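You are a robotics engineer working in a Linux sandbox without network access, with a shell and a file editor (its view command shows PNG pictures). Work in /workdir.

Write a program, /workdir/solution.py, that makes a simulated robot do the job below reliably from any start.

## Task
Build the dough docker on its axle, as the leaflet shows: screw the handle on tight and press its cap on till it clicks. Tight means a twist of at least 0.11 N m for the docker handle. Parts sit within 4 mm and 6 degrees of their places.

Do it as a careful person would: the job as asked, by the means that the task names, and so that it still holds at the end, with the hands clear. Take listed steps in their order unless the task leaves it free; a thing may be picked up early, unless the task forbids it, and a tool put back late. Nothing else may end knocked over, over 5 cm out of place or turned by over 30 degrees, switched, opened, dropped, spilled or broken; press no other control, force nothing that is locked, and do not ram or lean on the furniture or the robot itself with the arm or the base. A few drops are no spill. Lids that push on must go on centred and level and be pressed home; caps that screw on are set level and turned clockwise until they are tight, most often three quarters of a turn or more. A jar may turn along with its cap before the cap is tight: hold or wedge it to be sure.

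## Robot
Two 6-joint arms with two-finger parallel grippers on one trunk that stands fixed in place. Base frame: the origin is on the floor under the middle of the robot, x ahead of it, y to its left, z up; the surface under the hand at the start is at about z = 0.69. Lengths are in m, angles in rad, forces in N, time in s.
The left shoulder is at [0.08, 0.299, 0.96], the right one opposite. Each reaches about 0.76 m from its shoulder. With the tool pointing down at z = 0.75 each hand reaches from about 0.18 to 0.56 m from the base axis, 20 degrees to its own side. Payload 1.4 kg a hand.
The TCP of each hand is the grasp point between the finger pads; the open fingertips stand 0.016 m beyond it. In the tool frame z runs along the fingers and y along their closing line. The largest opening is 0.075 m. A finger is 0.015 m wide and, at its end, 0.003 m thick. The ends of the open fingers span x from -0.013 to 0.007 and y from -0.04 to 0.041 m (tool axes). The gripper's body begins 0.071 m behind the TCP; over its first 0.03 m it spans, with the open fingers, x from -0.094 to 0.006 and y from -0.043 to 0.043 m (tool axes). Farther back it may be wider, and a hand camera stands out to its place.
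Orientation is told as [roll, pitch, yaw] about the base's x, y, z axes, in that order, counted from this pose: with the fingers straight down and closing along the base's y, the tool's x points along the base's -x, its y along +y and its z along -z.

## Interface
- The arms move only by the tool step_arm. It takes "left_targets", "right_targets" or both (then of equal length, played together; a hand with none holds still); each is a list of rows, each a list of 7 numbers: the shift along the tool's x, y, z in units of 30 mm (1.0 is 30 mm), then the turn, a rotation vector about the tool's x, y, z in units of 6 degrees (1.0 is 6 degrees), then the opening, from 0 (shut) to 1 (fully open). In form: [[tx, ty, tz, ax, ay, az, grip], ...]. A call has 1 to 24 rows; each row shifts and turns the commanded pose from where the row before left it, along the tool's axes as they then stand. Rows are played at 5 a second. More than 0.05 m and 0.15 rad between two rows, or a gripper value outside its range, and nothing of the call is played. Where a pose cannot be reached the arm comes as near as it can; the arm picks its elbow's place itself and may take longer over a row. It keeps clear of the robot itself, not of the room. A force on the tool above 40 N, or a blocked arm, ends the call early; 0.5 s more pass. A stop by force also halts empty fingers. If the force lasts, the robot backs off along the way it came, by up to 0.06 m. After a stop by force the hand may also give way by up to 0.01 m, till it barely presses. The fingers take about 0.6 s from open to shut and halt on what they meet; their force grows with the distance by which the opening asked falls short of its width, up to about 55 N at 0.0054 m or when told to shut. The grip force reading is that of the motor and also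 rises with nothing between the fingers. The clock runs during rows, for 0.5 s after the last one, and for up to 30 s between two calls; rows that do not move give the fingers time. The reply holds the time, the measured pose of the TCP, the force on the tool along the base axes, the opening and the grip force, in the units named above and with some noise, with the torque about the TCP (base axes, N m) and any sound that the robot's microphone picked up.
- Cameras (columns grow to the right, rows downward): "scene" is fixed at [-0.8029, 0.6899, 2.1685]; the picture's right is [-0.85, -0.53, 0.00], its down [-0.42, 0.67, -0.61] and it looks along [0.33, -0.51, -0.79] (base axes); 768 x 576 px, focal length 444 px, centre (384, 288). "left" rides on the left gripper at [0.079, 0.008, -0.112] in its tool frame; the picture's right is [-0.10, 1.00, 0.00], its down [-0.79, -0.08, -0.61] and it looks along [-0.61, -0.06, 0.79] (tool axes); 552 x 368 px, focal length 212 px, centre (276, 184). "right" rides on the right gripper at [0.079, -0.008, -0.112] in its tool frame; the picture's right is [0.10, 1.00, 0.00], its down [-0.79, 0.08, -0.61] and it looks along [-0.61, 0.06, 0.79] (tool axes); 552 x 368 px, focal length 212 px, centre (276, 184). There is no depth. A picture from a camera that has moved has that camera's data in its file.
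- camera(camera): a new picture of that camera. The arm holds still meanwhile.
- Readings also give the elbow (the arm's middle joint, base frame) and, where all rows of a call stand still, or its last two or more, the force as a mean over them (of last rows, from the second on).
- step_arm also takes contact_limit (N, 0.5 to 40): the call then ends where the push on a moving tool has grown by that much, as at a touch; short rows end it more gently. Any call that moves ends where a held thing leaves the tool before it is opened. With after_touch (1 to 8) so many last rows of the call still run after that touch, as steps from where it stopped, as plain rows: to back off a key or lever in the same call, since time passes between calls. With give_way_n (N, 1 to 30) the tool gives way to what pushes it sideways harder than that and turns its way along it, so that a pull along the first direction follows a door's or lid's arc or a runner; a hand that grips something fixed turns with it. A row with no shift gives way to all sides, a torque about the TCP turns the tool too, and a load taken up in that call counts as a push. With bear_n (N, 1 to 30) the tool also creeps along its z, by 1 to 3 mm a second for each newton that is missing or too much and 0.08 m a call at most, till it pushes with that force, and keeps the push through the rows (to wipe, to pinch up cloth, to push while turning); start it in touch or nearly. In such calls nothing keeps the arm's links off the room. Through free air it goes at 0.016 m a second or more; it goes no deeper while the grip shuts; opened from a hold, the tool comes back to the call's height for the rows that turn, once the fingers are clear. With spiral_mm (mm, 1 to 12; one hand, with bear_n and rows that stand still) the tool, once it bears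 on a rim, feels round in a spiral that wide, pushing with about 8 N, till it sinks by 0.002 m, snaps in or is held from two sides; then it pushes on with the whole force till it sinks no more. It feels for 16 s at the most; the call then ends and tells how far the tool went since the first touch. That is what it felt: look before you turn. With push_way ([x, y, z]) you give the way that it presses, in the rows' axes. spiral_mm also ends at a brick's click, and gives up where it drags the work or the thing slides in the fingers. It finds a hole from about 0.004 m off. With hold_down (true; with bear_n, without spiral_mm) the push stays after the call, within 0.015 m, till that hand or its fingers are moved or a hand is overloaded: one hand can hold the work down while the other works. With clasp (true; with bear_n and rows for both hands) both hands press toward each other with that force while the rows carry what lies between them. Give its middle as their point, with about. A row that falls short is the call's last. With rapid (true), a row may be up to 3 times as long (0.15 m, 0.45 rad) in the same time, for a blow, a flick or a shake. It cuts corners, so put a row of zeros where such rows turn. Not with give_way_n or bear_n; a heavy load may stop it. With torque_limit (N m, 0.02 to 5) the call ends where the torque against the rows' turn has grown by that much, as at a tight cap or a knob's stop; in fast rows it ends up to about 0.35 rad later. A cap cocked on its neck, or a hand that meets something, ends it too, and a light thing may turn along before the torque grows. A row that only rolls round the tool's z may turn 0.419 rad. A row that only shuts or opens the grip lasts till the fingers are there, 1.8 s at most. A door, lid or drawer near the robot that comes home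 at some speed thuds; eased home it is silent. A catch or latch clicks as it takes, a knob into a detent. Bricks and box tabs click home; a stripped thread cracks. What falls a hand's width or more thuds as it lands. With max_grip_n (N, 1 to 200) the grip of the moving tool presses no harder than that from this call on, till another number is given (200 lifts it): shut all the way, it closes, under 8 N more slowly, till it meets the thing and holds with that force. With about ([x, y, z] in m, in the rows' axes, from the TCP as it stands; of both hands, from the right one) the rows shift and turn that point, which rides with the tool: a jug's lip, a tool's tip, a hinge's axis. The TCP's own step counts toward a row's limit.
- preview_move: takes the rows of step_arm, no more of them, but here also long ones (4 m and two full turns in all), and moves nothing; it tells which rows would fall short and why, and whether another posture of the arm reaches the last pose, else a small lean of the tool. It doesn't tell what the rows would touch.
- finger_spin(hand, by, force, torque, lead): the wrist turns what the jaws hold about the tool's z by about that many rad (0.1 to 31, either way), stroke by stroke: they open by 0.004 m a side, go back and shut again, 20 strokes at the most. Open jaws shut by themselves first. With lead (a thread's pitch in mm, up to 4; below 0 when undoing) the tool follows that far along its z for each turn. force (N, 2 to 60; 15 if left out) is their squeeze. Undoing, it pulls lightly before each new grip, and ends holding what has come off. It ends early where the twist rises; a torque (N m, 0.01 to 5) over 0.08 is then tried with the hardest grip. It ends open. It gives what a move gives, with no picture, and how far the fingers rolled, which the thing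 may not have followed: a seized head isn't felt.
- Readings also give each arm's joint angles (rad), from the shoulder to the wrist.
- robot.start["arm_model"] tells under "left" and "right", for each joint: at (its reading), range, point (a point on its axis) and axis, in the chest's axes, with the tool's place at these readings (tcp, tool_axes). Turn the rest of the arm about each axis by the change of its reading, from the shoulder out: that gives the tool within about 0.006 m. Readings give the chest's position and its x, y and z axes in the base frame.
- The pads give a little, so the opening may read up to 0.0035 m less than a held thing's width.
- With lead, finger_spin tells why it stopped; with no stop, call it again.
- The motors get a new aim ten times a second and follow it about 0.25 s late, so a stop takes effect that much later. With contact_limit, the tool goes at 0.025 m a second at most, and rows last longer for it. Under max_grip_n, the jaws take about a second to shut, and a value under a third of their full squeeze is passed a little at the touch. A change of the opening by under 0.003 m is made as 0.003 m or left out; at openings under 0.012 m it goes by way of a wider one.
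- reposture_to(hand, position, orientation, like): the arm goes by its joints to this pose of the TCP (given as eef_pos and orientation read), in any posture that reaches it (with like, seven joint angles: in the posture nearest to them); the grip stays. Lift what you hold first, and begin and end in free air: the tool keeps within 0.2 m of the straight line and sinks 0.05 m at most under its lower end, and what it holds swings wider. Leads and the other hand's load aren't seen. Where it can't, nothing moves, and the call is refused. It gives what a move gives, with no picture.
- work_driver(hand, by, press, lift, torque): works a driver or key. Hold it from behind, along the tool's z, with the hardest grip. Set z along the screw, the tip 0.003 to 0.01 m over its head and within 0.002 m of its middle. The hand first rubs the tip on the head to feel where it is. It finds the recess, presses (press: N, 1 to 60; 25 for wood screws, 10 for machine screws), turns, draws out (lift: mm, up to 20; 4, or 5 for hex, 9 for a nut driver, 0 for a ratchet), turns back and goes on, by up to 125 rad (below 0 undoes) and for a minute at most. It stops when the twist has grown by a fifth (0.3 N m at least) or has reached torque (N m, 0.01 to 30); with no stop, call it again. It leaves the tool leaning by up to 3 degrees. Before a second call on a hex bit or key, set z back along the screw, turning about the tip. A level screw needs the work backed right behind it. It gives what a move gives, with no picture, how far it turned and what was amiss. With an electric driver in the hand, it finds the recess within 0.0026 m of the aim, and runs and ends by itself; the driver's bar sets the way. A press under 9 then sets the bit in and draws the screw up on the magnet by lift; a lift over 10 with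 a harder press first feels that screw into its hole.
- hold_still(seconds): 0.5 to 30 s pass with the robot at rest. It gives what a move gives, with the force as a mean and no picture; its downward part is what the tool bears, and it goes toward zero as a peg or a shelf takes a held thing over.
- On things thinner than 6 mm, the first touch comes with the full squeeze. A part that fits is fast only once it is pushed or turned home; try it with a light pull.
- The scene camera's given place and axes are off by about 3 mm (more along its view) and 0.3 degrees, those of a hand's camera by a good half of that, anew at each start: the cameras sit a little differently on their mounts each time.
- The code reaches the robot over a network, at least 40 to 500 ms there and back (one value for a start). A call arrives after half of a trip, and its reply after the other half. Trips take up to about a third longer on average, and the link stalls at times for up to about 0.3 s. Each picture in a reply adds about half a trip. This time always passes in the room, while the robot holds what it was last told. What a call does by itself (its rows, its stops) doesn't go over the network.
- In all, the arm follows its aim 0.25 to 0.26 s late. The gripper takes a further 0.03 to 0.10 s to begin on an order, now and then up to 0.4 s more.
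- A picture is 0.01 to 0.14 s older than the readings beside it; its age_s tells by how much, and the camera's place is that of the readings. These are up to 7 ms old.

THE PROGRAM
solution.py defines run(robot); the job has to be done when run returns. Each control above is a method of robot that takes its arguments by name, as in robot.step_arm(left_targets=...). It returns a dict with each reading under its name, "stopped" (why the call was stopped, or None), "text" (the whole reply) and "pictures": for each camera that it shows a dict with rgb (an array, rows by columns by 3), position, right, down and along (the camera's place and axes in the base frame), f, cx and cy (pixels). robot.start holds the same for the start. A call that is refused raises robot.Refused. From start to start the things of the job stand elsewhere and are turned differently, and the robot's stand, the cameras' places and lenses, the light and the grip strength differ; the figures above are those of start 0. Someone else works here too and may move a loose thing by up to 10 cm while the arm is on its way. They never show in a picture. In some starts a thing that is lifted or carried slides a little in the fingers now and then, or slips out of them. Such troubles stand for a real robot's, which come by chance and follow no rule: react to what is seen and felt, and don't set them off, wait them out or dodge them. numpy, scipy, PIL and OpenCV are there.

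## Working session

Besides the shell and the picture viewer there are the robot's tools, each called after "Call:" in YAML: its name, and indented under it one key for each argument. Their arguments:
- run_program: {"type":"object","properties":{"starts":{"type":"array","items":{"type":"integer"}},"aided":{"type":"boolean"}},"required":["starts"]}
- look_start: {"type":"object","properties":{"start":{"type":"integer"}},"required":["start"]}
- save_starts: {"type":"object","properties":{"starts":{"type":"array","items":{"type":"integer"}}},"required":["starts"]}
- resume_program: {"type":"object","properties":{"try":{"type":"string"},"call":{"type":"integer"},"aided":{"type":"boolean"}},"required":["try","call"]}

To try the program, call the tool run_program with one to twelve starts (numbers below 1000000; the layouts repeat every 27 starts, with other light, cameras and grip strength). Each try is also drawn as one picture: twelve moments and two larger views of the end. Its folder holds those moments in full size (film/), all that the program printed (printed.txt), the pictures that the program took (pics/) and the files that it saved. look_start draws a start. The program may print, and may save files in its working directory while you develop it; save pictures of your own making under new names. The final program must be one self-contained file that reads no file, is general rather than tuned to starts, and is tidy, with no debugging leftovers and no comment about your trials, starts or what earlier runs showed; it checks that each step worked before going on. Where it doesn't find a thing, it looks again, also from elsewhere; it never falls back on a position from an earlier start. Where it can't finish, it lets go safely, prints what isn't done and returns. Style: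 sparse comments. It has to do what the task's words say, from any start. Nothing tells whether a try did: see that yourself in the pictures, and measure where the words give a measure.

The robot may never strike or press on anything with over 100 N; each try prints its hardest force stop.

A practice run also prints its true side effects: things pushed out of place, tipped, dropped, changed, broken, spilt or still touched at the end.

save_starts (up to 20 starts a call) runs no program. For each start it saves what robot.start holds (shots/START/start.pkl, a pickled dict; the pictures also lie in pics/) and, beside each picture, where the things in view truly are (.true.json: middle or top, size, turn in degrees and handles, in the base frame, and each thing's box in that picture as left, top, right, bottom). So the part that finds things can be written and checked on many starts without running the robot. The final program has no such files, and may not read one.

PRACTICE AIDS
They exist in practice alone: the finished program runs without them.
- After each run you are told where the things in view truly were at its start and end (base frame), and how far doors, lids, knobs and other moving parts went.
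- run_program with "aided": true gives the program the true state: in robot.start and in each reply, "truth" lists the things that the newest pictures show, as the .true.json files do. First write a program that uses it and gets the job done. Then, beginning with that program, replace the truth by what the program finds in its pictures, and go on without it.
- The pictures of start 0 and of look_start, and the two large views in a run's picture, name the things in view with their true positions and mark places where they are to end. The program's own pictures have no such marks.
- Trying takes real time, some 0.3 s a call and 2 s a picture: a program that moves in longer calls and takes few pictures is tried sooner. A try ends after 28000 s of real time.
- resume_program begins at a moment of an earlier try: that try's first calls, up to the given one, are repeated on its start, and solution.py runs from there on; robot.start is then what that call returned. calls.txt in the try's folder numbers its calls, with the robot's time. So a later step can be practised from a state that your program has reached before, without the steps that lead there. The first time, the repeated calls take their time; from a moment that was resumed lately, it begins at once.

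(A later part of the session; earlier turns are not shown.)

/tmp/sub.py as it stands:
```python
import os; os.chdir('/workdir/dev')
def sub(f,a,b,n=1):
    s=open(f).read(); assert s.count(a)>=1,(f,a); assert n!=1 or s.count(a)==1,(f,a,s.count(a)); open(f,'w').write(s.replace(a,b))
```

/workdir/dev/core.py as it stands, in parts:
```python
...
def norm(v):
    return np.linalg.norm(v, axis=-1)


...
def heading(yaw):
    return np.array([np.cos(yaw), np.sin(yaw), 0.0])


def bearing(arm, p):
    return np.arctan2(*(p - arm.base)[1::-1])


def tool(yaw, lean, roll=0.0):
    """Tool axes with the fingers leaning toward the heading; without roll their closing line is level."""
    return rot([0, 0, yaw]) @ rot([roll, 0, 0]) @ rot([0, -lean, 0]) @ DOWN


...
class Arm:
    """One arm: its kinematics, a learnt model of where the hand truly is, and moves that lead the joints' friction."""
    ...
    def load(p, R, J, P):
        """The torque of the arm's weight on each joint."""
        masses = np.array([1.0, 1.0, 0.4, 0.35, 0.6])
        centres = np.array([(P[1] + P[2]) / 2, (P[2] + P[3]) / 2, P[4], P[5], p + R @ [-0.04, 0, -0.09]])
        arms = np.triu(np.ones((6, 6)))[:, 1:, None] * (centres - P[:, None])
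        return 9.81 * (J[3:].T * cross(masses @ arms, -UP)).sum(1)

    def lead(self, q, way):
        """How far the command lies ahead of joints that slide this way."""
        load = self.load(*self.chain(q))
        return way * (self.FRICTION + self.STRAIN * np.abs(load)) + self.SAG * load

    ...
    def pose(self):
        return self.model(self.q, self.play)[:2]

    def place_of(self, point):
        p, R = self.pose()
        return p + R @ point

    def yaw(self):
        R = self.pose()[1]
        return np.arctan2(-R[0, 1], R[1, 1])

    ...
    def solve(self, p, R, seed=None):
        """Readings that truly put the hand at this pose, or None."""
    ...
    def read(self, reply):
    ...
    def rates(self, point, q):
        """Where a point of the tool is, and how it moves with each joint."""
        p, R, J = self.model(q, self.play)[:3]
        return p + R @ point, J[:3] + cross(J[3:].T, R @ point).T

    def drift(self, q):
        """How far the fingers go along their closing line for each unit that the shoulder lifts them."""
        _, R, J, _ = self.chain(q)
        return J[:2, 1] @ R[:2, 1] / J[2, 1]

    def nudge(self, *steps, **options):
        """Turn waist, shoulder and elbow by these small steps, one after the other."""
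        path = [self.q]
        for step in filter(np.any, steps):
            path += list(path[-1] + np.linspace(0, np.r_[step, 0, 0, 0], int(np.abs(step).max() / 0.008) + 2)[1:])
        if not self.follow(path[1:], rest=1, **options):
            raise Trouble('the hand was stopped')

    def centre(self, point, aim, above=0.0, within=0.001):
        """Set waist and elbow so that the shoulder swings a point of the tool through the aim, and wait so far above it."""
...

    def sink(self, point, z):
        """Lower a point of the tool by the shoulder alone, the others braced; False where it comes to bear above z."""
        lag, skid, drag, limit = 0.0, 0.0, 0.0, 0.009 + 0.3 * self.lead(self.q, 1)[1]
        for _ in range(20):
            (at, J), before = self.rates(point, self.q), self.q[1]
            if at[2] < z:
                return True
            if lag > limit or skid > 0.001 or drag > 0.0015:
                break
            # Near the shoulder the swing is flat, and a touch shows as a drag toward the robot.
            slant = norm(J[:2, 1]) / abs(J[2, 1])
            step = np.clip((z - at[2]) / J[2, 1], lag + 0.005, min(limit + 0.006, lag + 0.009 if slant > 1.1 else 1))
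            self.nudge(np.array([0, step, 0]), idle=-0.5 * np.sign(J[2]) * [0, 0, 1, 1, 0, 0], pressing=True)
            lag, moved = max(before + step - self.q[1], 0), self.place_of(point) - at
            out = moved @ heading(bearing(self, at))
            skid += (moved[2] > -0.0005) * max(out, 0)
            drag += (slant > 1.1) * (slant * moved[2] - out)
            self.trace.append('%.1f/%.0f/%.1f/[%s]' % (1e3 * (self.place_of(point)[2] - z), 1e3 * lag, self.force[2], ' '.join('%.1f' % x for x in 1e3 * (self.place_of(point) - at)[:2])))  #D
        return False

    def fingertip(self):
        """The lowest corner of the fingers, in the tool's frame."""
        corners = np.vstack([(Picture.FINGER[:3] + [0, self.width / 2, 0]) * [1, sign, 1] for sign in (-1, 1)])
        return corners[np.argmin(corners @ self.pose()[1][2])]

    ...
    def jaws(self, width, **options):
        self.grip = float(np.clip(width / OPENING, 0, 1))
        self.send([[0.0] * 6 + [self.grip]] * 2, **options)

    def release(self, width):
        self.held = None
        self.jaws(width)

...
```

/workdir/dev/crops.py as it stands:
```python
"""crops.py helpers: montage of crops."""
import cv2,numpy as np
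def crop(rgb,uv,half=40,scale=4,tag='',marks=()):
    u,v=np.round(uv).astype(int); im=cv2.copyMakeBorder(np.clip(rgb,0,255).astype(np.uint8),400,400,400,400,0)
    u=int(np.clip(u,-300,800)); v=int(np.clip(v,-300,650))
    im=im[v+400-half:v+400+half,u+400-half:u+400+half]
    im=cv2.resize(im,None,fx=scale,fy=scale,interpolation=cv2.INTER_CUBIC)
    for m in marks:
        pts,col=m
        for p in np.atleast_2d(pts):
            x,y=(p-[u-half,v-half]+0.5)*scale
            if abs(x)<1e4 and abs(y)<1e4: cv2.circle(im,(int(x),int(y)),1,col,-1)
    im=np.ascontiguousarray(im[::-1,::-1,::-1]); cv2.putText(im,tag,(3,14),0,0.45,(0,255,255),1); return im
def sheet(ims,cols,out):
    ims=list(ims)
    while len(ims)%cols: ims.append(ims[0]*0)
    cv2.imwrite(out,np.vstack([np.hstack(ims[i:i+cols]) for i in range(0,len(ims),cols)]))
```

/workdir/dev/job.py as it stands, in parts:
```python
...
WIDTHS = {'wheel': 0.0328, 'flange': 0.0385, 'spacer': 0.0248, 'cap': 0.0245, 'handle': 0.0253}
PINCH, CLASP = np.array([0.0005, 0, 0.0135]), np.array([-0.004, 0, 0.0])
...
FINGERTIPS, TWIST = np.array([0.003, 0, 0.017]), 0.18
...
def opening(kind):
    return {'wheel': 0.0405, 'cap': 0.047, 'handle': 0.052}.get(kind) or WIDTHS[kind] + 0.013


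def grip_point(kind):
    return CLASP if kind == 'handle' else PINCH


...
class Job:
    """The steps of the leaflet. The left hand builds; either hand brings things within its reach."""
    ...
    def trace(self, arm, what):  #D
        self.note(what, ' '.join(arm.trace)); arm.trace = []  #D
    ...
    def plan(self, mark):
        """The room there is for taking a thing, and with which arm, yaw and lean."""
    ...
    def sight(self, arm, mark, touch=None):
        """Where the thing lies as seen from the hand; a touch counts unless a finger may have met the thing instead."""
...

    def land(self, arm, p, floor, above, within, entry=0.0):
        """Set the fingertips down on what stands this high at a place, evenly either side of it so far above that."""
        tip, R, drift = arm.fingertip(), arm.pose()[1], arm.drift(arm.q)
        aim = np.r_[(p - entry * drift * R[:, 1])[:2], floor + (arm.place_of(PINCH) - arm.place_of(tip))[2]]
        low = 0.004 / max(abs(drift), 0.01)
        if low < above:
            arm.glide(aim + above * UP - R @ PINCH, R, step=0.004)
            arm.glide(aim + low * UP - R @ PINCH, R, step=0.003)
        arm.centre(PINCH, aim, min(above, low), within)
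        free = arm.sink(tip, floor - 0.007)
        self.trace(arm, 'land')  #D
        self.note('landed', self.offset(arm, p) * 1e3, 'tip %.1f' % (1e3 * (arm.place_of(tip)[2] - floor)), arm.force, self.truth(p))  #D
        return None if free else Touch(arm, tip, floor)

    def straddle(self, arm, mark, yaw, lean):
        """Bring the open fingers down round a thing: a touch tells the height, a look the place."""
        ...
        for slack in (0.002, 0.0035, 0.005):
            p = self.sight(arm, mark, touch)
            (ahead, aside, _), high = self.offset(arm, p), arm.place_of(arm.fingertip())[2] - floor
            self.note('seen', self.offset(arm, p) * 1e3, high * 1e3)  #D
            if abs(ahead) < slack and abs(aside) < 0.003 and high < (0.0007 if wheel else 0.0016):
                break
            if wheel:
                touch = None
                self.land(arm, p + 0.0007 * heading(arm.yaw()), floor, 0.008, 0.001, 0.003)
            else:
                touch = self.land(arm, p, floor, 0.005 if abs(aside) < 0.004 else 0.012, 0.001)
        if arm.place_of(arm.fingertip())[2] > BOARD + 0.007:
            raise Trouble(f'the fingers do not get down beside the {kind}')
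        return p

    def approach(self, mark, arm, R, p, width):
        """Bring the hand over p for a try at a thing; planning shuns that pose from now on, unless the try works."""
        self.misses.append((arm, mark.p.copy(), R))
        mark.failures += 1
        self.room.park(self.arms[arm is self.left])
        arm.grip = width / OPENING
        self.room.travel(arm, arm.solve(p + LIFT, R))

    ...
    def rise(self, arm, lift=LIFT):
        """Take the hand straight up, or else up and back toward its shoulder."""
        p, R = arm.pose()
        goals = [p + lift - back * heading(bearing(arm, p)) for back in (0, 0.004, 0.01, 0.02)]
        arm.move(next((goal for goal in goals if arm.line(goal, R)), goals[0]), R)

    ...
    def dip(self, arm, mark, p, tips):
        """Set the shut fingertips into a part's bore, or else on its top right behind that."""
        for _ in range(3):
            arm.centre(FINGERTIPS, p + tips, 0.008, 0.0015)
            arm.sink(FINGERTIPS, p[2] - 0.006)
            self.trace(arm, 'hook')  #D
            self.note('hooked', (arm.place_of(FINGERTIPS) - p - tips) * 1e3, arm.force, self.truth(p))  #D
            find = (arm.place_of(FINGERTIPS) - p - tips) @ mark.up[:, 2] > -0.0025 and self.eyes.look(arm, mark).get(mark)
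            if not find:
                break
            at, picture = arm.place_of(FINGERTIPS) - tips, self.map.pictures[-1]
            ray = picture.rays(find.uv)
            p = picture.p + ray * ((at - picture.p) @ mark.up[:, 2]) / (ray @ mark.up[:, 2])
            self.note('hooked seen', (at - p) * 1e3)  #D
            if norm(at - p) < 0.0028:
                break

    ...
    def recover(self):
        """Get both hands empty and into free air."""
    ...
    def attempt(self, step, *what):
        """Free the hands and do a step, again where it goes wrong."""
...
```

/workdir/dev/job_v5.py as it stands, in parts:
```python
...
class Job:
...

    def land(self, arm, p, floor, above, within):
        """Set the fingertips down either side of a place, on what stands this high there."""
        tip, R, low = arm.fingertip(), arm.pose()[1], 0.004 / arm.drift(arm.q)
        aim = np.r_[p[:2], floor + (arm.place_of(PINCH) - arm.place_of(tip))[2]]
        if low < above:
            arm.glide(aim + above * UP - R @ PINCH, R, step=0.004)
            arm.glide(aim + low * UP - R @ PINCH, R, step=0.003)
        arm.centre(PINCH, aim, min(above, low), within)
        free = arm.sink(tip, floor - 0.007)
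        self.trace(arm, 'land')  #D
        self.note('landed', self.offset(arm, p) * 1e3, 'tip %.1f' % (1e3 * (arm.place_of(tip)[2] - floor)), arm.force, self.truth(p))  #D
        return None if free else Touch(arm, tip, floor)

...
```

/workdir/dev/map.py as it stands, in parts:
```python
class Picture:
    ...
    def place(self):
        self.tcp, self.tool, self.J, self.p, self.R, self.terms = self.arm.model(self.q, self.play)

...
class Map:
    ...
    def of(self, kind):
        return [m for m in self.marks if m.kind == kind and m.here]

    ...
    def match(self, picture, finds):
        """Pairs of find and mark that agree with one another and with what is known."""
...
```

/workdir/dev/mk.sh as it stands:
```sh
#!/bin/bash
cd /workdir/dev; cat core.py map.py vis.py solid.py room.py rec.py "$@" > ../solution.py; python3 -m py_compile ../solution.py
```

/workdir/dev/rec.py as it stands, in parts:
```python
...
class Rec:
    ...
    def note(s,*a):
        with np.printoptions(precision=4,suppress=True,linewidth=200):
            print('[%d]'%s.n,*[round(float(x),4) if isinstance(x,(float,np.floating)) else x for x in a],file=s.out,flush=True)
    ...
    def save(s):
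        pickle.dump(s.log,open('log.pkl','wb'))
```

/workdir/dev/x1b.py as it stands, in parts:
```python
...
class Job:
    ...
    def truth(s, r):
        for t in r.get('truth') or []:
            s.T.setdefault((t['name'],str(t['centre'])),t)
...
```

View /tmp/v145.png

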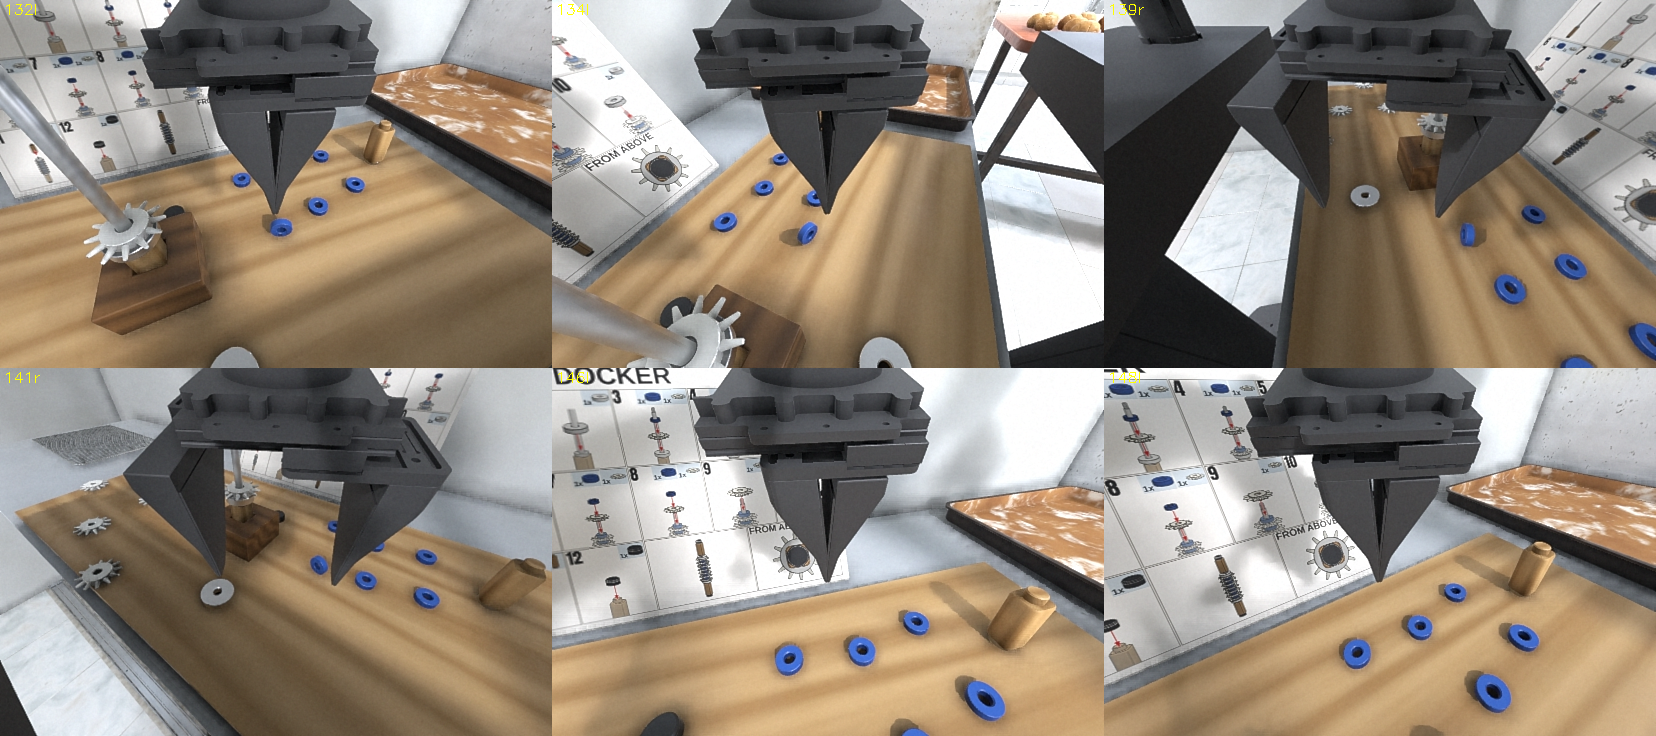

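```bash
cd /workdir; cat dev/harness.py | head -50; cat > /tmp/t51.py <<'E'
import pickle,sys,re,glob,numpy as np
sys.path.insert(0,'/workdir'); import solution as S
np.set_printoptions(precision=1,suppress=True,linewidth=200)
class R: pass
for run in sys.argv[1:]:
    L=pickle.load(open('/workdir/runs/%s/log.pkl'%run,'rb')); r=R(); r.start=L[0][2]; arm=S.Arm(r,'left')
    k=0
    for line in open('/workdir/runs/%s/notes.txt'%run):
        m=re.match(r'\[(\d+)\] land (.*)',line)
        if not m: continue
        n=int(m.group(1)); steps=m.group(2).count('/[')
        if 'left_targets' not in L[n][1]: continue
        k+=1
        if k%3: continue
        arm.read(L[n-steps][2]); 
        at,J=arm.rates(S.PINCH,arm.q); print(run,n,'slant %.2f'%(S.norm(J[:2,1])/abs(J[2,1])),'lean %.2f'%np.arcsin(arm.pose()[1][:2,2]@S.heading(arm.yaw())[:2]),'Jz',np.round(J[2]*1e3))
        for i in range(n-steps+1,n+1):
            q=arm.q; at,J=arm.rates(S.PINCH,q); arm.read(L[i][2]); d=arm.q-q
            print('    dq',d*1e3,'dz',J[2]*d*1e3,'F',arm.force[2])
E
python3 /tmp/t51.py 028_start12 028_start46 | head -150
```

```text
"""Pictures of a logged run with a map fitted to them and tied to the truth."""
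import sys,pickle,glob,os,time
sys.path.insert(0,'/workdir/dev')
from crops import *
exec(''.join(open('/workdir/dev/%s.py'%n).read() for n in('core','map','vis','solid')))
NM={'pin wheel':'wheel','spacer ring':'spacer','end flange':'flange','handle cap':'cap','docker handle':'handle','docker axle':'axle'}
np.set_printoptions(precision=4,suppress=True,linewidth=200)
class Rb: pass
def pictures(run):
    L=pickle.load(open(glob.glob('/workdir/runs/%s*'%run)[0]+'/log.pkl','rb'))
    rb=Rb(); rb.start=L[0][2]; arms=[Arm(rb,'left'),Arm(rb,'right')]; out=[]
    for i,(n,kw,r) in enumerate(L):
        if n=='camera' and kw['camera']!='scene':
            a=arms[kw['camera']=='right']; c=r['pictures'][a.side]
            rb.camera=lambda camera:{'pictures':{camera:dict(c,rgb=cv2.imdecode(c['rgb'],1))}}
            p=a.shoot(); p.i=i; p.width=a.width; p.truth=[dict(t,kind=NM[t['name']]) for t in r.get('truth') or [] if t['name'] in NM]; out.append(p)
        elif n!='start' and 'left_eef_pos' in r or n!='start' and 'right_eef_pos' in r:
            for a in arms:
                if a.side+'_targets' in kw or kw.get('hand')==a.side: a.read(r)
    return arms,out
def calibrated(run):
    f='/tmp/cal_%s.pkl'%run; arms,P=pictures(run)
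    if os.path.exists(f): th=pickle.load(open(f,'rb'))
    else:
        M=Map(arms)
        for p in P:
            p.place()
            for t in p.truth:
                c=np.array(t['centre'])
                if t['kind'] in SHAPES and c[2]<0.712 and not any(norm(m.p-c)<0.0015 for m in M.marks):
                    for m in M.marks:
                        if norm(m.p-c)<0.015: m.here=False
                    c[2]=BOARD+SHAPES[t['kind']][2]/2; M.add(t['kind'],c,(4e-4,4e-4,2e-4))
            F=[f for f in find_parts(p) if p.width>0.045 or norm(f.uv-p.pixels(p.tcp))>45]
            for k,m in M.match(p,F).items(): p.seen.append((m,F[k].uv,0.15+0.6*F[k].misfit))
            M.pictures.append(p); M.adjust(2)
        M.adjust(3); th=[a.theta for a in arms]; pickle.dump(th,open(f,'wb'))
    for a,t in zip(arms,th): a.theta=t
    for p in P: p.place()
    return arms,P
def outline(p,f):
    if isinstance(f,Outline): return f.samples[:,:2],(255,0,0)
    pts=[]
    for c in f.layers:
        m=cv2.resize(c,None,fx=4,fy=4)>0.5; e=m&~cv2.erode(m.astype(np.uint8),np.ones((3,3))).astype(bool)
        pts.append((np.argwhere(e)[::7,::-1]+0.5)/4-0.5+f.patch.uv[0,0])
    return np.vstack(pts),(255,0,0)
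028_start12 121 slant 0.59 lean 0.34 Jz [   0. -407. -224.  -43.   -6.    2.]
    dq [ 1.1 20.6 -0.5  1.8 -1.4 -0.6] dz [ 0.  -8.4  0.1 -0.1  0.  -0. ] F 3.1
    dq [ 0.1  0.2  0.4 -0.2 -0.7  0. ] dz [ 0.  -0.1 -0.1  0.   0.   0. ] F 3.5
    dq [-0.2  0.5 -0.1 -0.3  0.  -0.1] dz [-0.  -0.2  0.   0.  -0.  -0. ] F 5.6
028_start12 184 slant 0.80 lean 0.33 Jz [   0. -300. -170.  -40.   -7.    2.]
    dq [ 1.4 21.   0.5  2.1 -0.1 -0.4] dz [ 0.  -6.3 -0.1 -0.1  0.  -0. ] F 1.1
    dq [ 1.7  5.1 -0.6 -0.2 -0.2 -0.2] dz [ 0.  -1.5  0.1  0.   0.  -0. ] F 7.3
028_start12 235 slant 0.57 lean 0.35 Jz [  -0. -423. -232.  -44.   -8.    2.]
    dq [ 1.3 17.8  3.7  2.1  1.8 -1.1] dz [-0.  -7.5 -0.9 -0.1 -0.  -0. ] F 1.3
    dq [-0.7 11.   6.6 -0.6  0.  -0.5] dz [ 0.  -4.6 -1.5  0.  -0.  -0. ] F 6.0
    dq [-0.7  0.3  0.4 -0.2  0.  -0.5] dz [ 0.  -0.1 -0.1  0.  -0.  -0. ] F 7.5
028_start12 293 slant 0.59 lean 0.33 Jz [  -0. -413. -223.  -41.   -4.    2.]
    dq [-4.6 21.4  0.4  1.2  0.8 -0.2] dz [ 0.  -8.8 -0.1 -0.  -0.  -0. ] F 0.7
    dq [-1.2  6.8  0.4  0.2  0.3 -0.5] dz [ 0.  -2.8 -0.1 -0.  -0.  -0. ] F 6.2
    dq [ 0.2  0.9 -0.9  0.6  0.7  0.1] dz [-0.  -0.4  0.2 -0.  -0.   0. ] F 6.6
028_start12 353 slant 0.51 lean 0.35 Jz [  -0. -477. -257.  -45.   -8.    2.]
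    dq [-0.6 20.2  1.   0.1  0.3  0.8] dz [ 0.  -9.6 -0.3 -0.  -0.   0. ] F 0.8
    dq [-0.9  7.6 -0.3  1.   0.  -0.6] dz [ 0.  -3.6  0.1 -0.  -0.  -0. ] F 4.8
    dq [ 0.1  0.3  0.1 -0.2  0.   0.1] dz [-0.  -0.2 -0.   0.  -0.   0. ] F 6.0
028_start12 418 slant 0.51 lean 0.35 Jz [  -0. -479. -258.  -45.   -8.    2.]
    dq [ 2.3 23.3  1.4  0.2  1.5 -0.5] dz [ -0.  -11.2  -0.4  -0.   -0.   -0. ] F 1.7
    dq [-0.5  3.7 -0.1 -0.8 -0.1  0.4] dz [ 0.  -1.8  0.   0.   0.   0. ] F 5.4
    dq [ 0.8  1.  -1.5  1.8 -0.  -0.8] dz [-0.  -0.4  0.4 -0.1  0.  -0. ] F 6.3
028_start12 480 slant 1.71 lean -0.60 Jz [   0. -132.   61.  180.   15.    1.]
    dq [-2.  10.  -0.7  1.   0.5 -0.4] dz [-0.  -1.3 -0.   0.2  0.  -0. ] F 1.1
    dq [ 0.4 14.3  0.1 -0.2 -0.   0.2] dz [ 0.  -1.9  0.  -0.  -0.   0. ] F 1.3
    dq [ 0.2 10.1 -0.3  0.8  0.5 -0.2] dz [ 0.  -1.3 -0.   0.1  0.  -0. ] F 1.3
    dq [-0.9  5.7  0.3 -0.4  0.2 -0.1] dz [-0.  -0.7  0.  -0.1  0.  -0. ] F 1.1
    dq [-0.2 12.3 -0.4  0.8 -0.6 -0.2] dz [-0.  -1.5 -0.   0.1 -0.  -0. ] F 1.4
    dq [ 0.3 15.9 -1.9  1.6 -0.3  0.9] dz [ 0.  -1.9 -0.2  0.3 -0.   0. ] F 0.4
    dq [-1.1 12.  -1.3  2.3  0.2 -0.7] dz [-0.  -1.4 -0.1  0.4  0.  -0. ] F 3.4
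    dq [ 1.4 10.5 -3.6  8.7  1.8  0.1] dz [ 0.  -1.2 -0.3  1.7  0.   0. ] F 1.7
028_start12 531 slant 0.82 lean 0.33 Jz [   0. -292. -166.  -39.    0.    1.]
    dq [-0.  21.1  0.9  1.6  0.2 -0.9] dz [-0.  -6.2 -0.2 -0.1  0.  -0. ] F 0.9
    dq [ 0.3  7.2  0.3 -0.6 -0.2  1.2] dz [ 0. -2. -0.  0. -0.  0.] F 4.9
    dq [ 0.1  1.2 -0.6 -0.4 -0.   0.1] dz [ 0.  -0.3  0.1  0.  -0.   0. ] F 7.4
028_start12 597 slant 1.84 lean -0.60 Jz [   0. -123.   67.  180.   14.    2.]
    dq [ 0.2 11.9 -1.2 -0.4  0.4 -0.3] dz [ 0.  -1.5 -0.1 -0.1  0.  -0. ] F 0.0
    dq [ 0.9 13.1 -0.6  0.9 -0.1  0.3] dz [ 0.  -1.6 -0.   0.2 -0.   0. ] F 0.4
    dq [-2.1 12.9 -0.2  0.7 -0.5 -0.2] dz [-0.  -1.5 -0.   0.1 -0.  -0. ] F 0.6
    dq [2.1 9.9 0.1 0.8 0.8 0.4] dz [ 0.  -1.1  0.   0.1  0.   0. ] F 1.2
    dq [-0.1  9.2  0.3 -0.9 -0.1  0.1] dz [-0.  -1.   0.  -0.2 -0.   0. ] F 0.6
    dq [-1.2 11.2 -1.1  1.1 -0.4 -0.4] dz [-0.  -1.2 -0.1  0.2 -0.  -0. ] F 0.8
    dq [1.6 8.5 0.7 0.6 0.7 0.1] dz [ 0.  -0.9  0.1  0.1  0.   0. ] F 2.3
    dq [ 0.4  7.4 -0.3  3.8  0.4  0.1] dz [ 0.  -0.8 -0.   0.7  0.   0. ] F 2.5
    dq [-0.9  5.5  0.1  4.3  0.6  0.3] dz [-0.  -0.6  0.   0.8  0.   0. ] F 1.8
028_start46 91 slant 0.56 lean 0.35 Jz [  -0. -432. -234.  -44.    6.   -1.]
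    dq [ 0.4 18.2  1.   0.1 -1.9  0.2] dz [-0.  -7.9 -0.2 -0.  -0.  -0. ] F 1.6
    dq [-0.3  2.4 -0.5  1.1 -0.6 -1.4] dz [ 0.  -1.   0.1 -0.  -0.   0. ] F 3.8
    dq [ 0.7  0.3  0.3 -0.6  2.1  0.5] dz [-0.  -0.1 -0.1  0.   0.  -0. ] F 4.5
028_start46 155 slant 0.51 lean 0.35 Jz [   0. -480. -258.  -44.   -3.   -0.]
    dq [-1.4 17.5  0.6  1.3 -1.1 -0. ] dz [-0.  -8.4 -0.1 -0.1  0.   0. ] F 2.4
    dq [-0.   1.1 -0.8  0.1 -0.  -0. ] dz [-0.  -0.5  0.2 -0.   0.   0. ] F 2.3
    dq [-0.2  0.1  0.6 -0.5 -0.  -0.2] dz [-0.  -0.1 -0.1  0.   0.   0. ] F 4.2
028_start46 218 slant 0.62 lean 0.35 Jz [   0. -390. -216.  -45.   -2.   -1.]
    dq [-0.2 20.5  1.3  0.5  0.8  0.3] dz [-0.  -8.  -0.3 -0.  -0.  -0. ] F 1.1
    dq [-0.8 12.2 -0.1  0.2 -1.  -0.4] dz [-0.  -4.7  0.  -0.   0.   0. ] F 2.8
    dq [ 0.2  0.4  0.4 -1.4 -0.1  0.8] dz [ 0.  -0.2 -0.1  0.1  0.  -0. ] F 3.6
028_start46 274 slant 0.76 lean 0.35 Jz [   0. -319. -181.  -44.    6.   -1.]
    dq [ 0.  18.3  0.4  2.4 -0.7  1.2] dz [ 0.  -5.8 -0.1 -0.1 -0.  -0. ] F 0.1
    dq [ 0.8 20.   0.3  1.   1.1 -0.3] dz [ 0.  -6.3 -0.1 -0.   0.   0. ] F 0.7
    dq [ 0.5  2.9 -0.4 -0.7 -0.2  0.4] dz [ 0.  -0.9  0.1  0.  -0.  -0. ] F 5.4
028_start46 342 slant 1.36 lean -0.28 Jz [   0. -175.  -18.  109.  -20.   -1.]
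    dq [ 0.1 11.7  1.4 -0.  -0.6  0.7] dz [ 0. -2. -0. -0.  0. -0.] F 0.6
    dq [ 1.1 10.3  0.1  0.1  0.4  0.2] dz [ 0.  -1.8 -0.   0.  -0.  -0. ] F 1.5
    dq [-0.9 10.1 -0.2  1.6  0.1 -0.6] dz [-0.  -1.7  0.   0.2 -0.   0. ] F 2.7
    dq [-0.9 10.9  0.4 -0.5 -1.2  0.1] dz [-0.  -1.8 -0.  -0.1  0.  -0. ] F 1.3
    dq [0.5 2.  0.  0.3 0.7 0.2] dz [ 0.  -0.3  0.   0.  -0.  -0. ] F 3.0
    dq [-0.5  1.9  0.5  1.6 -2.5 -0.6] dz [-0.  -0.3  0.   0.2  0.1  0. ] F 6.2
    dq [-0.3 -0.   0.3 -0.1  0.2 -0.3] dz [-0.  0.  0. -0. -0.  0.] F 6.5
028_start46 376 slant 1.52 lean -0.48 Jz [   0. -152.   30.  156.   -8.   -1.]
    dq [-0.5  9.6 -0.2 -0.1  0.7 -1.1] dz [-0.  -1.5 -0.  -0.  -0.   0. ] F 0.6
    dq [1.5 5.1 0.3 0.1 1.1 0.8] dz [ 0.  -0.8  0.   0.  -0.  -0. ] F 0.3
    dq [-1.7 14.1  0.2 -0.7 -0.9 -0.9] dz [-0.  -2.1  0.  -0.1  0.   0. ] F 1.3
    dq [ 1.7  5.9 -0.6  1.3  0.   0.2] dz [ 0.  -0.9 -0.   0.2 -0.  -0. ] F 0.8
    dq [-1.   8.8 -0.1  1.5 -0.8  0.3] dz [-0.  -1.3 -0.   0.2  0.  -0. ] F 2.9
    dq [-1.4  7.9 -1.9  8.5  0.1 -0.6] dz [-0.  -1.1 -0.1  1.4 -0.   0. ] F 3.5
028_start46 407 slant 1.61 lean -0.52 Jz [   0. -146.   44.  165.   -7.   -1.]
    dq [ 0.2  3.6  0.1 -0.3 -0.1  0.7] dz [ 0.  -0.5  0.  -0.1  0.  -0. ] F 0.6
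    dq [ 0.5 13.3  0.3  0.6  0.4 -0.2] dz [ 0.  -1.9  0.   0.1 -0.   0. ] F 1.1
    dq [ 0.6  2.7 -0.2  0.7 -0.4  0.3] dz [ 0.  -0.4 -0.   0.1  0.  -0. ] F 0.7
    dq [-2.   9.2  0.4 -0.6 -0.5 -0.9] dz [-0.  -1.3  0.  -0.1  0.   0. ] F 0.9
    dq [ 0.5 10.2  0.1  0.2  0.3 -0.1] dz [ 0.  -1.4  0.   0.  -0.   0. ] F 2.1
    dq [-0.6  7.2  0.2  1.3 -1.3 -0.1] dz [-0.  -1.   0.   0.2  0.   0. ] F 1.1
    dq [ 0.4 -0.   0.5 -0.2 -0.   0.8] dz [ 0.  0.  0. -0.  0. -0.] F 3.5
028_start46 429 slant 0.77 lean 0.34 Jz [   0. -318. -176.  -40.    9.   -1.]
    dq [-1.  19.1 -0.1  1.  -1.8 -0.4] dz [-0.  -6.1  0.  -0.  -0.   0. ] F 1.8
    dq [-0.3  1.4  0.4 -0.6  0.1  2.1] dz [-0.  -0.4 -0.1  0.   0.  -0. ] F 7.0
028_start46 489 slant 1.00 lean 0.38 Jz [   0. -237. -139.  -31.   22.   -1.]
    dq [-1.  17.7  0.7  1.5 -0.7  0.5] dz [-0.  -4.2 -0.1 -0.  -0.  -0. ] F 0.9
    dq [-0.5 17.1 -0.5  0.8 -0.2 -0.4] dz [-0.  -4.   0.1 -0.  -0.   0. ] F 1.1
    dq [ 0.   1.3 -0.2 -0.  -0.1  0.2] dz [ 0.  -0.3  0.   0.  -0.  -0. ] F 4.9
    dq [-0.4  0.9 -0.2 -0.3 -0.6 -0.2] dz [-0.  -0.2  0.   0.  -0.   0. ] F 7.7
028_start46 520 slant 1.04 lean 0.37 Jz [   0. -235. -130.  -26.   22.   -2.]
    dq [-1.9 23.9  2.2  3.8  0.4  0.7] dz [-0.  -5.6 -0.3 -0.1  0.  -0. ] F 0.6
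    dq [-1.3  2.5  0.3 -1.7 -1.8 -0.7] dz [-0.  -0.6 -0.   0.  -0.   0. ] F 7.5
028_start46 599 slant 1.88 lean -0.62 Jz [   0. -123.   74.  182.   17.   -0.]
    dq [-2.   5.6  0.4 -0.7  0.3  0.3] dz [-0.  -0.7  0.  -0.1  0.  -0. ] F 1.0
    dq [-2.1 10.4 -0.6  1.6 -1.1  0.5] dz [-0.  -1.3 -0.   0.3 -0.  -0. ] F 0.2
    dq [ 0.2 13.8 -0.1 -0.4  0.4 -0.2] dz [ 0.  -1.6 -0.  -0.1  0.   0. ] F 1.5
    dq [ 0.6  2.4  0.2  0.9 -0.2  0.6] dz [ 0.  -0.3  0.   0.2 -0.  -0. ] F 0.3
    dq [-0.7 10.3  0.2 -0.2 -0.6 -0.9] dz [-0.  -1.2  0.  -0.  -0.   0. ] F 0.4
    dq [ 0.1 11.4  0.3 -0.1  0.5  0.2] dz [ 0.  -1.3  0.  -0.   0.  -0. ] F 1.1
    dq [-0.4  7.4  0.6  2.5  0.1 -0.1] dz [-0.  -0.8  0.1  0.5  0.   0. ] F 1.5
```

```bash
cd /workdir; cp dev/job.py dev/job_v6.py; cp dev/core.py dev/core_v6.py; cat > /tmp/e60.py <<'E'
from sub import *
import re
s=open('dev/core.py').read()
a=s.index('    def sink(self, point, z):'); b=s.index('    def fingertip(self):')
s=s[:a]+'''    def sink(self, point, z, via=None):
        """Lower a point of the tool by the shoulder, the wrist braced; False where it comes to bear above z."""
        start, lag, skid, limit = self.q, np.zeros(3), 0.0, 0.009 + 0.3 * self.lead(self.q, 1)[1]
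        for _ in range(25):
            (at, J), before = self.rates(point, self.q), self.q
            if at[2] < z:
                return True
            if lag[1] > limit or skid > 0.001 or J[2, 3:] @ (before - start)[3:] > 0.0006:
                break
            step = np.array([0, np.clip((z - at[2]) / J[2, 1], lag[1] + 0.005, limit + 0.006), 0])
            if via is not None:
                # The shoulder's swing draws the point in; down to via the elbow makes up for that.
                want = np.linalg.solve(J[:, :3], np.r_[via[:2], max(via[2], at[2] - 0.002)] - at)
                step[1:] = lag[1] + max(want[1], 0.006), min(want[2] + lag[2], -0.0005) * (want[2] < -0.002)
            self.nudge(step, idle=-0.5 * np.sign(J[2]) * [0, 0, 1, 1, 0, 0], pressing=True)
            lag = np.where(step != 0, np.maximum(step + (before - self.q)[:3], [0, 0, -1]), lag)
            moved = self.place_of(point) - at
            skid += (moved[2] > -0.0005 and not step[2]) * max(moved @ heading(bearing(self, at)), 0)
            self.trace.append('%.1f/%.0f,%.0f/%.1f/[%.1f]' % (1e3 * (self.place_of(point)[2] - z), *1e3 * lag[1:], self.force[2], 1e3 * (self.place_of(point) - (at if via is None else via)) @ heading(bearing(self, at))))  #D
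        return False

    def lower(self, point, aim, above, within):
        """Bring a point of the tool down through the aim from so far above it; False where it comes to bear."""
        J = self.rates(point, self.q)[1]
        swing, via = J[:, 1] / J[2, 1], None
        self.trace.append('slant %.2f drift %.2f' % (norm(swing[:2]), self.drift(self.q)))  #D
        if norm(swing[:2]) > 0.8 or abs(self.drift(self.q)) * above > 0.003:
            via = aim + 0.0015 * swing / norm(swing[:2])
            self.centre(point, np.r_[via[:2], aim[2] + above], 0.0, within)
        else:
            self.centre(point, aim, above, within)
        return self.sink(point, aim[2] - 0.007, via)

'''+s[b:]
open('dev/core.py','w').write(s)
s=open('dev/job.py').read()
a=s.index('    def land(self'); b=s.index("        self.trace(arm, 'land')")
s=s[:a]+'''    def land(self, arm, p, floor, above, within):
        """Set the fingertips down on what stands this high at a place."""
        tip = arm.fingertip()
        free = arm.lower(PINCH, np.r_[p[:2], floor + (arm.place_of(PINCH) - arm.place_of(tip))[2]], above, within)
'''+s[b:]
open('dev/job.py','w').write(s)
sub('dev/job.py','floor, 0.008, 0.001, 0.003)','floor, 0.008, 0.001)')
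sub('dev/job.py','''            arm.centre(FINGERTIPS, p + tips, 0.008, 0.0015)
            arm.sink(FINGERTIPS, p[2] - 0.006)
''','''            arm.lower(FINGERTIPS, p + tips, 0.008, 0.0015)
''')
E
PYTHONPATH=/tmp python3 /tmp/e60.py
cat > dev/x8.py <<'E'


def run(robot):
    robot = Rec(robot)
    job = Job(robot); eyes = job.eyes
    try:
        job.attempt(eyes.survey)
        def test(mark):
            gap, arm, yaw, lean = job.plan(mark)
            kind, R = mark.kind, tool(yaw, lean)
            job.approach(mark, arm, R, mark.p - R @ grip_point(kind), 0.018 if kind == 'wheel' else opening(kind))
            job.misses.pop()
            p = job.straddle(arm, mark, yaw, lean)
            arm.jaws(0, max_grip_n=35)
            job.note('shut', kind, arm.width, (arm.place_of(grip_point(kind)) - p) * 1e3, arm.force, 'OK' if abs(arm.width - WIDTHS[kind]) < 0.002 else 'BAD')
            arm.release(opening(kind)); job.rise(arm)
            job.sight(arm, mark); job.note('after', job.truth(mark.p))
        marks = sorted(job.map.of('wheel') + job.map.of('flange'), key=lambda m: norm(m.p - job.left.base))
        for mark in marks[4:6] + marks[3::-1] + marks[:2]:
            try:
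                job.recover()
                if mark.here: test(mark)
            except Trouble as t:
                job.note('TROUBLE', t)
    except Exception:
        import traceback; robot.note(traceback.format_exc())
    robot.note('END'); robot.save(); print(' ' * 2500)
E
dev/mk.sh job.py x8.py
```

```text
Traceback (most recent call last):
  File "/tmp/e60.py", line 3, in <module>
    s=open('dev/core.py').read()
      ~~~~^^^^^^^^^^^^^^^
FileNotFoundError: [Errno 2] No such file or directory: 'dev/core.py'
```

Call:
run_program:
  starts: [12,19,20]
  aided: true

```text
start 12: the program ran to its end; ended at 385 s after 187 calls; force stops 0; side effects: none; picture: runs/029_start12/film.png
truly, at the start (base frame, m): end flange middle [0.254, 0.225, 0.706], turned -90.0 degrees; pin wheel middle [0.481, 0.341, 0.706], turned -160.0 degrees; spacer ring middle [0.469, 0.08, 0.706], turned -56.0 degrees; pin wheel middle [0.246, 0.465, 0.706], turned -57.0 degrees; spacer ring middle [0.459, 0.01, 0.706], turned -22.0 degrees; pin wheel middle [0.513, 0.531, 0.706], turned 25.0 degrees; spacer ring middle [0.474, -0.06, 0.706], turned 12.0 degrees; pin wheel middle [0.523, 0.443, 0.706], turned 174.0 degrees; spacer ring middle [0.397, 0.068, 0.706], turned -27.0 degrees; pin wheel middle [0.349, 0.428, 0.706], turned -21.0 degrees; spacer ring middle [0.379, 0.0, 0.706], turned 80.0 degrees; pin wheel middle [0.339, 0.547, 0.706], turned 73.0 degrees; spacer ring middle [0.394, -0.07, 0.706], turned 114.0 degrees; pin wheel middle [0.2, 0.344, 0.706], turned -20.0 degrees; end flange middle [0.254, 0.145, 0.706], turned 148.0 degrees; docker handle middle [0.434, -0.135, 0.737], turned -90.0 degrees
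truly, at the end (base frame, m): end flange middle [0.259, 0.226, 0.706], turned -88.0 degrees; pin wheel middle [0.479, 0.341, 0.706], turned -159.0 degrees; spacer ring middle [0.469, 0.08, 0.706], turned -56.0 degrees; pin wheel middle [0.246, 0.465, 0.706], turned -57.0 degrees; spacer ring middle [0.459, 0.01, 0.706], turned -22.0 degrees; pin wheel middle [0.513, 0.531, 0.706], turned 25.0 degrees; spacer ring middle [0.474, -0.06, 0.706], turned 12.0 degrees; pin wheel middle [0.52, 0.442, 0.706], turned 174.0 degrees; spacer ring middle [0.397, 0.068, 0.706], turned -27.0 degrees; pin wheel middle [0.346, 0.428, 0.706], turned -21.0 degrees; spacer ring middle [0.379, 0.0, 0.706], turned 80.0 degrees; pin wheel middle [0.337, 0.547, 0.706], turned 75.0 degrees; spacer ring middle [0.394, -0.07, 0.706], turned 114.0 degrees; pin wheel middle [0.2, 0.344, 0.706], turned -20.0 degrees; end flange middle [0.26, 0.147, 0.706], turned 153.0 degrees; docker handle middle [0.434, -0.135, 0.737], turned -90.0 degrees

start 19: the program ran to its end; ended at 451 s after 218 calls; force stops 1, the hardest at 40 N; side effects: none; picture: runs/029_start19/film.png
truly, at the start (base frame, m): end flange middle [0.254, 0.175, 0.706], turned -90.0 degrees; pin wheel middle [0.244, 0.34, 0.706], turned -160.0 degrees; spacer ring middle [0.469, 0.03, 0.706], turned -56.0 degrees; pin wheel middle [0.541, 0.414, 0.706], turned -45.0 degrees; spacer ring middle [0.459, -0.04, 0.706], turned -22.0 degrees; pin wheel middle [0.282, 0.426, 0.706], turned 117.0 degrees; spacer ring middle [0.474, -0.11, 0.706], turned 12.0 degrees; pin wheel middle [0.497, 0.209, 0.706], turned 12.0 degrees; spacer ring middle [0.407, -0.005, 0.706], turned -26.0 degrees; pin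 wheel middle [0.384, 0.365, 0.706], turned 63.0 degrees; spacer ring middle [0.379, -0.05, 0.706], turned 80.0 degrees; pin wheel middle [0.424, 0.472, 0.706], turned 60.0 degrees; spacer ring middle [0.394, -0.12, 0.706], turned 114.0 degrees; pin wheel middle [0.301, 0.538, 0.706], turned 10.0 degrees; end flange middle [0.254, 0.095, 0.706], turned 148.0 degrees; docker handle middle [0.434, -0.185, 0.737], turned -90.0 degrees
truly, at the end (base frame, m): pin wheel middle [0.244, 0.34, 0.706], turned -160.0 degrees; pin wheel middle [0.541, 0.414, 0.706], turned -45.0 degrees; pin wheel middle [0.281, 0.43, 0.706], turned 116.0 degrees; spacer ring middle [0.474, -0.11, 0.706], turned 12.0 degrees; pin wheel middle [0.497, 0.209, 0.706], turned 12.0 degrees; pin wheel middle [0.382, 0.368, 0.706], turned 64.0 degrees; pin wheel middle [0.424, 0.474, 0.706], turned 62.0 degrees; pin wheel middle [0.3, 0.539, 0.706], turned 10.0 degrees; docker handle middle [0.434, -0.185, 0.737], turned -90.0 degrees; docker axle middle [0.359, 0.14, 0.81], turned -90.0 degrees; long wooden board middle [0.359, 0.14, 0.718], turned -90.0 degrees; floured tray middle [0.46, -0.505, 0.707], turned -87.0 degrees

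start 20: the program ran to its end; ended at 365 s after 178 calls; force stops 0; side effects: none; picture: runs/029_start20/film.png
truly, at the start (base frame, m): end flange middle [0.304, 0.175, 0.706], turned -90.0 degrees; pin wheel middle [0.376, 0.24, 0.706], turned 0.0 degrees; spacer ring middle [0.519, 0.03, 0.706], turned -56.0 degrees; pin wheel middle [0.588, 0.433, 0.706], turned 20.0 degrees; spacer ring middle [0.509, -0.04, 0.706], turned -22.0 degrees; pin wheel middle [0.585, 0.514, 0.706], turned 170.0 degrees; spacer ring middle [0.524, -0.11, 0.706], turned 12.0 degrees; pin wheel middle [0.236, 0.251, 0.706], turned -90.0 degrees; spacer ring middle [0.396, 0.034, 0.706], turned -153.0 degrees; pin wheel middle [0.398, 0.377, 0.706], turned 166.0 degrees; spacer ring middle [0.429, -0.05, 0.706], turned 80.0 degrees; pin wheel middle [0.357, 0.54, 0.706], turned 56.0 degrees; spacer ring middle [0.444, -0.12, 0.706], turned 114.0 degrees; pin wheel middle [0.282, 0.376, 0.706], turned -42.0 degrees; end flange middle [0.304, 0.095, 0.706], turned 148.0 degrees; docker handle middle [0.484, -0.185, 0.737], turned -90.0 degrees
truly, at the end (base frame, m): end flange middle [0.307, 0.178, 0.706], turned -88.0 degrees; pin wheel middle [0.373, 0.241, 0.706], turned 0.0 degrees; spacer ring middle [0.519, 0.03, 0.706], turned -56.0 degrees; pin wheel middle [0.588, 0.433, 0.706], turned 20.0 degrees; spacer ring middle [0.509, -0.04, 0.706], turned -22.0 degrees; pin wheel middle [0.585, 0.514, 0.706], turned 170.0 degrees; spacer ring middle [0.524, -0.11, 0.706], turned 12.0 degrees; pin wheel middle [0.293, 0.26, 0.706], turned -90.0 degrees; pin wheel middle [0.397, 0.376, 0.706], turned 165.0 degrees; pin wheel middle [0.357, 0.54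, 0.706], turned 56.0 degrees; pin wheel middle [0.279, 0.374, 0.706], turned -44.0 degrees; end flange middle [0.305, 0.096, 0.706], turned 146.0 degrees; docker handle middle [0.484, -0.185, 0.737], turned -90.0 degrees; docker axle middle [0.409, 0.14, 0.81], turned -90.0 degrees; long wooden board middle [0.409, 0.14, 0.718], turned -90.0 degrees; floured tray middle [0.496, -0.528, 0.707], turned -90.0 degrees
```

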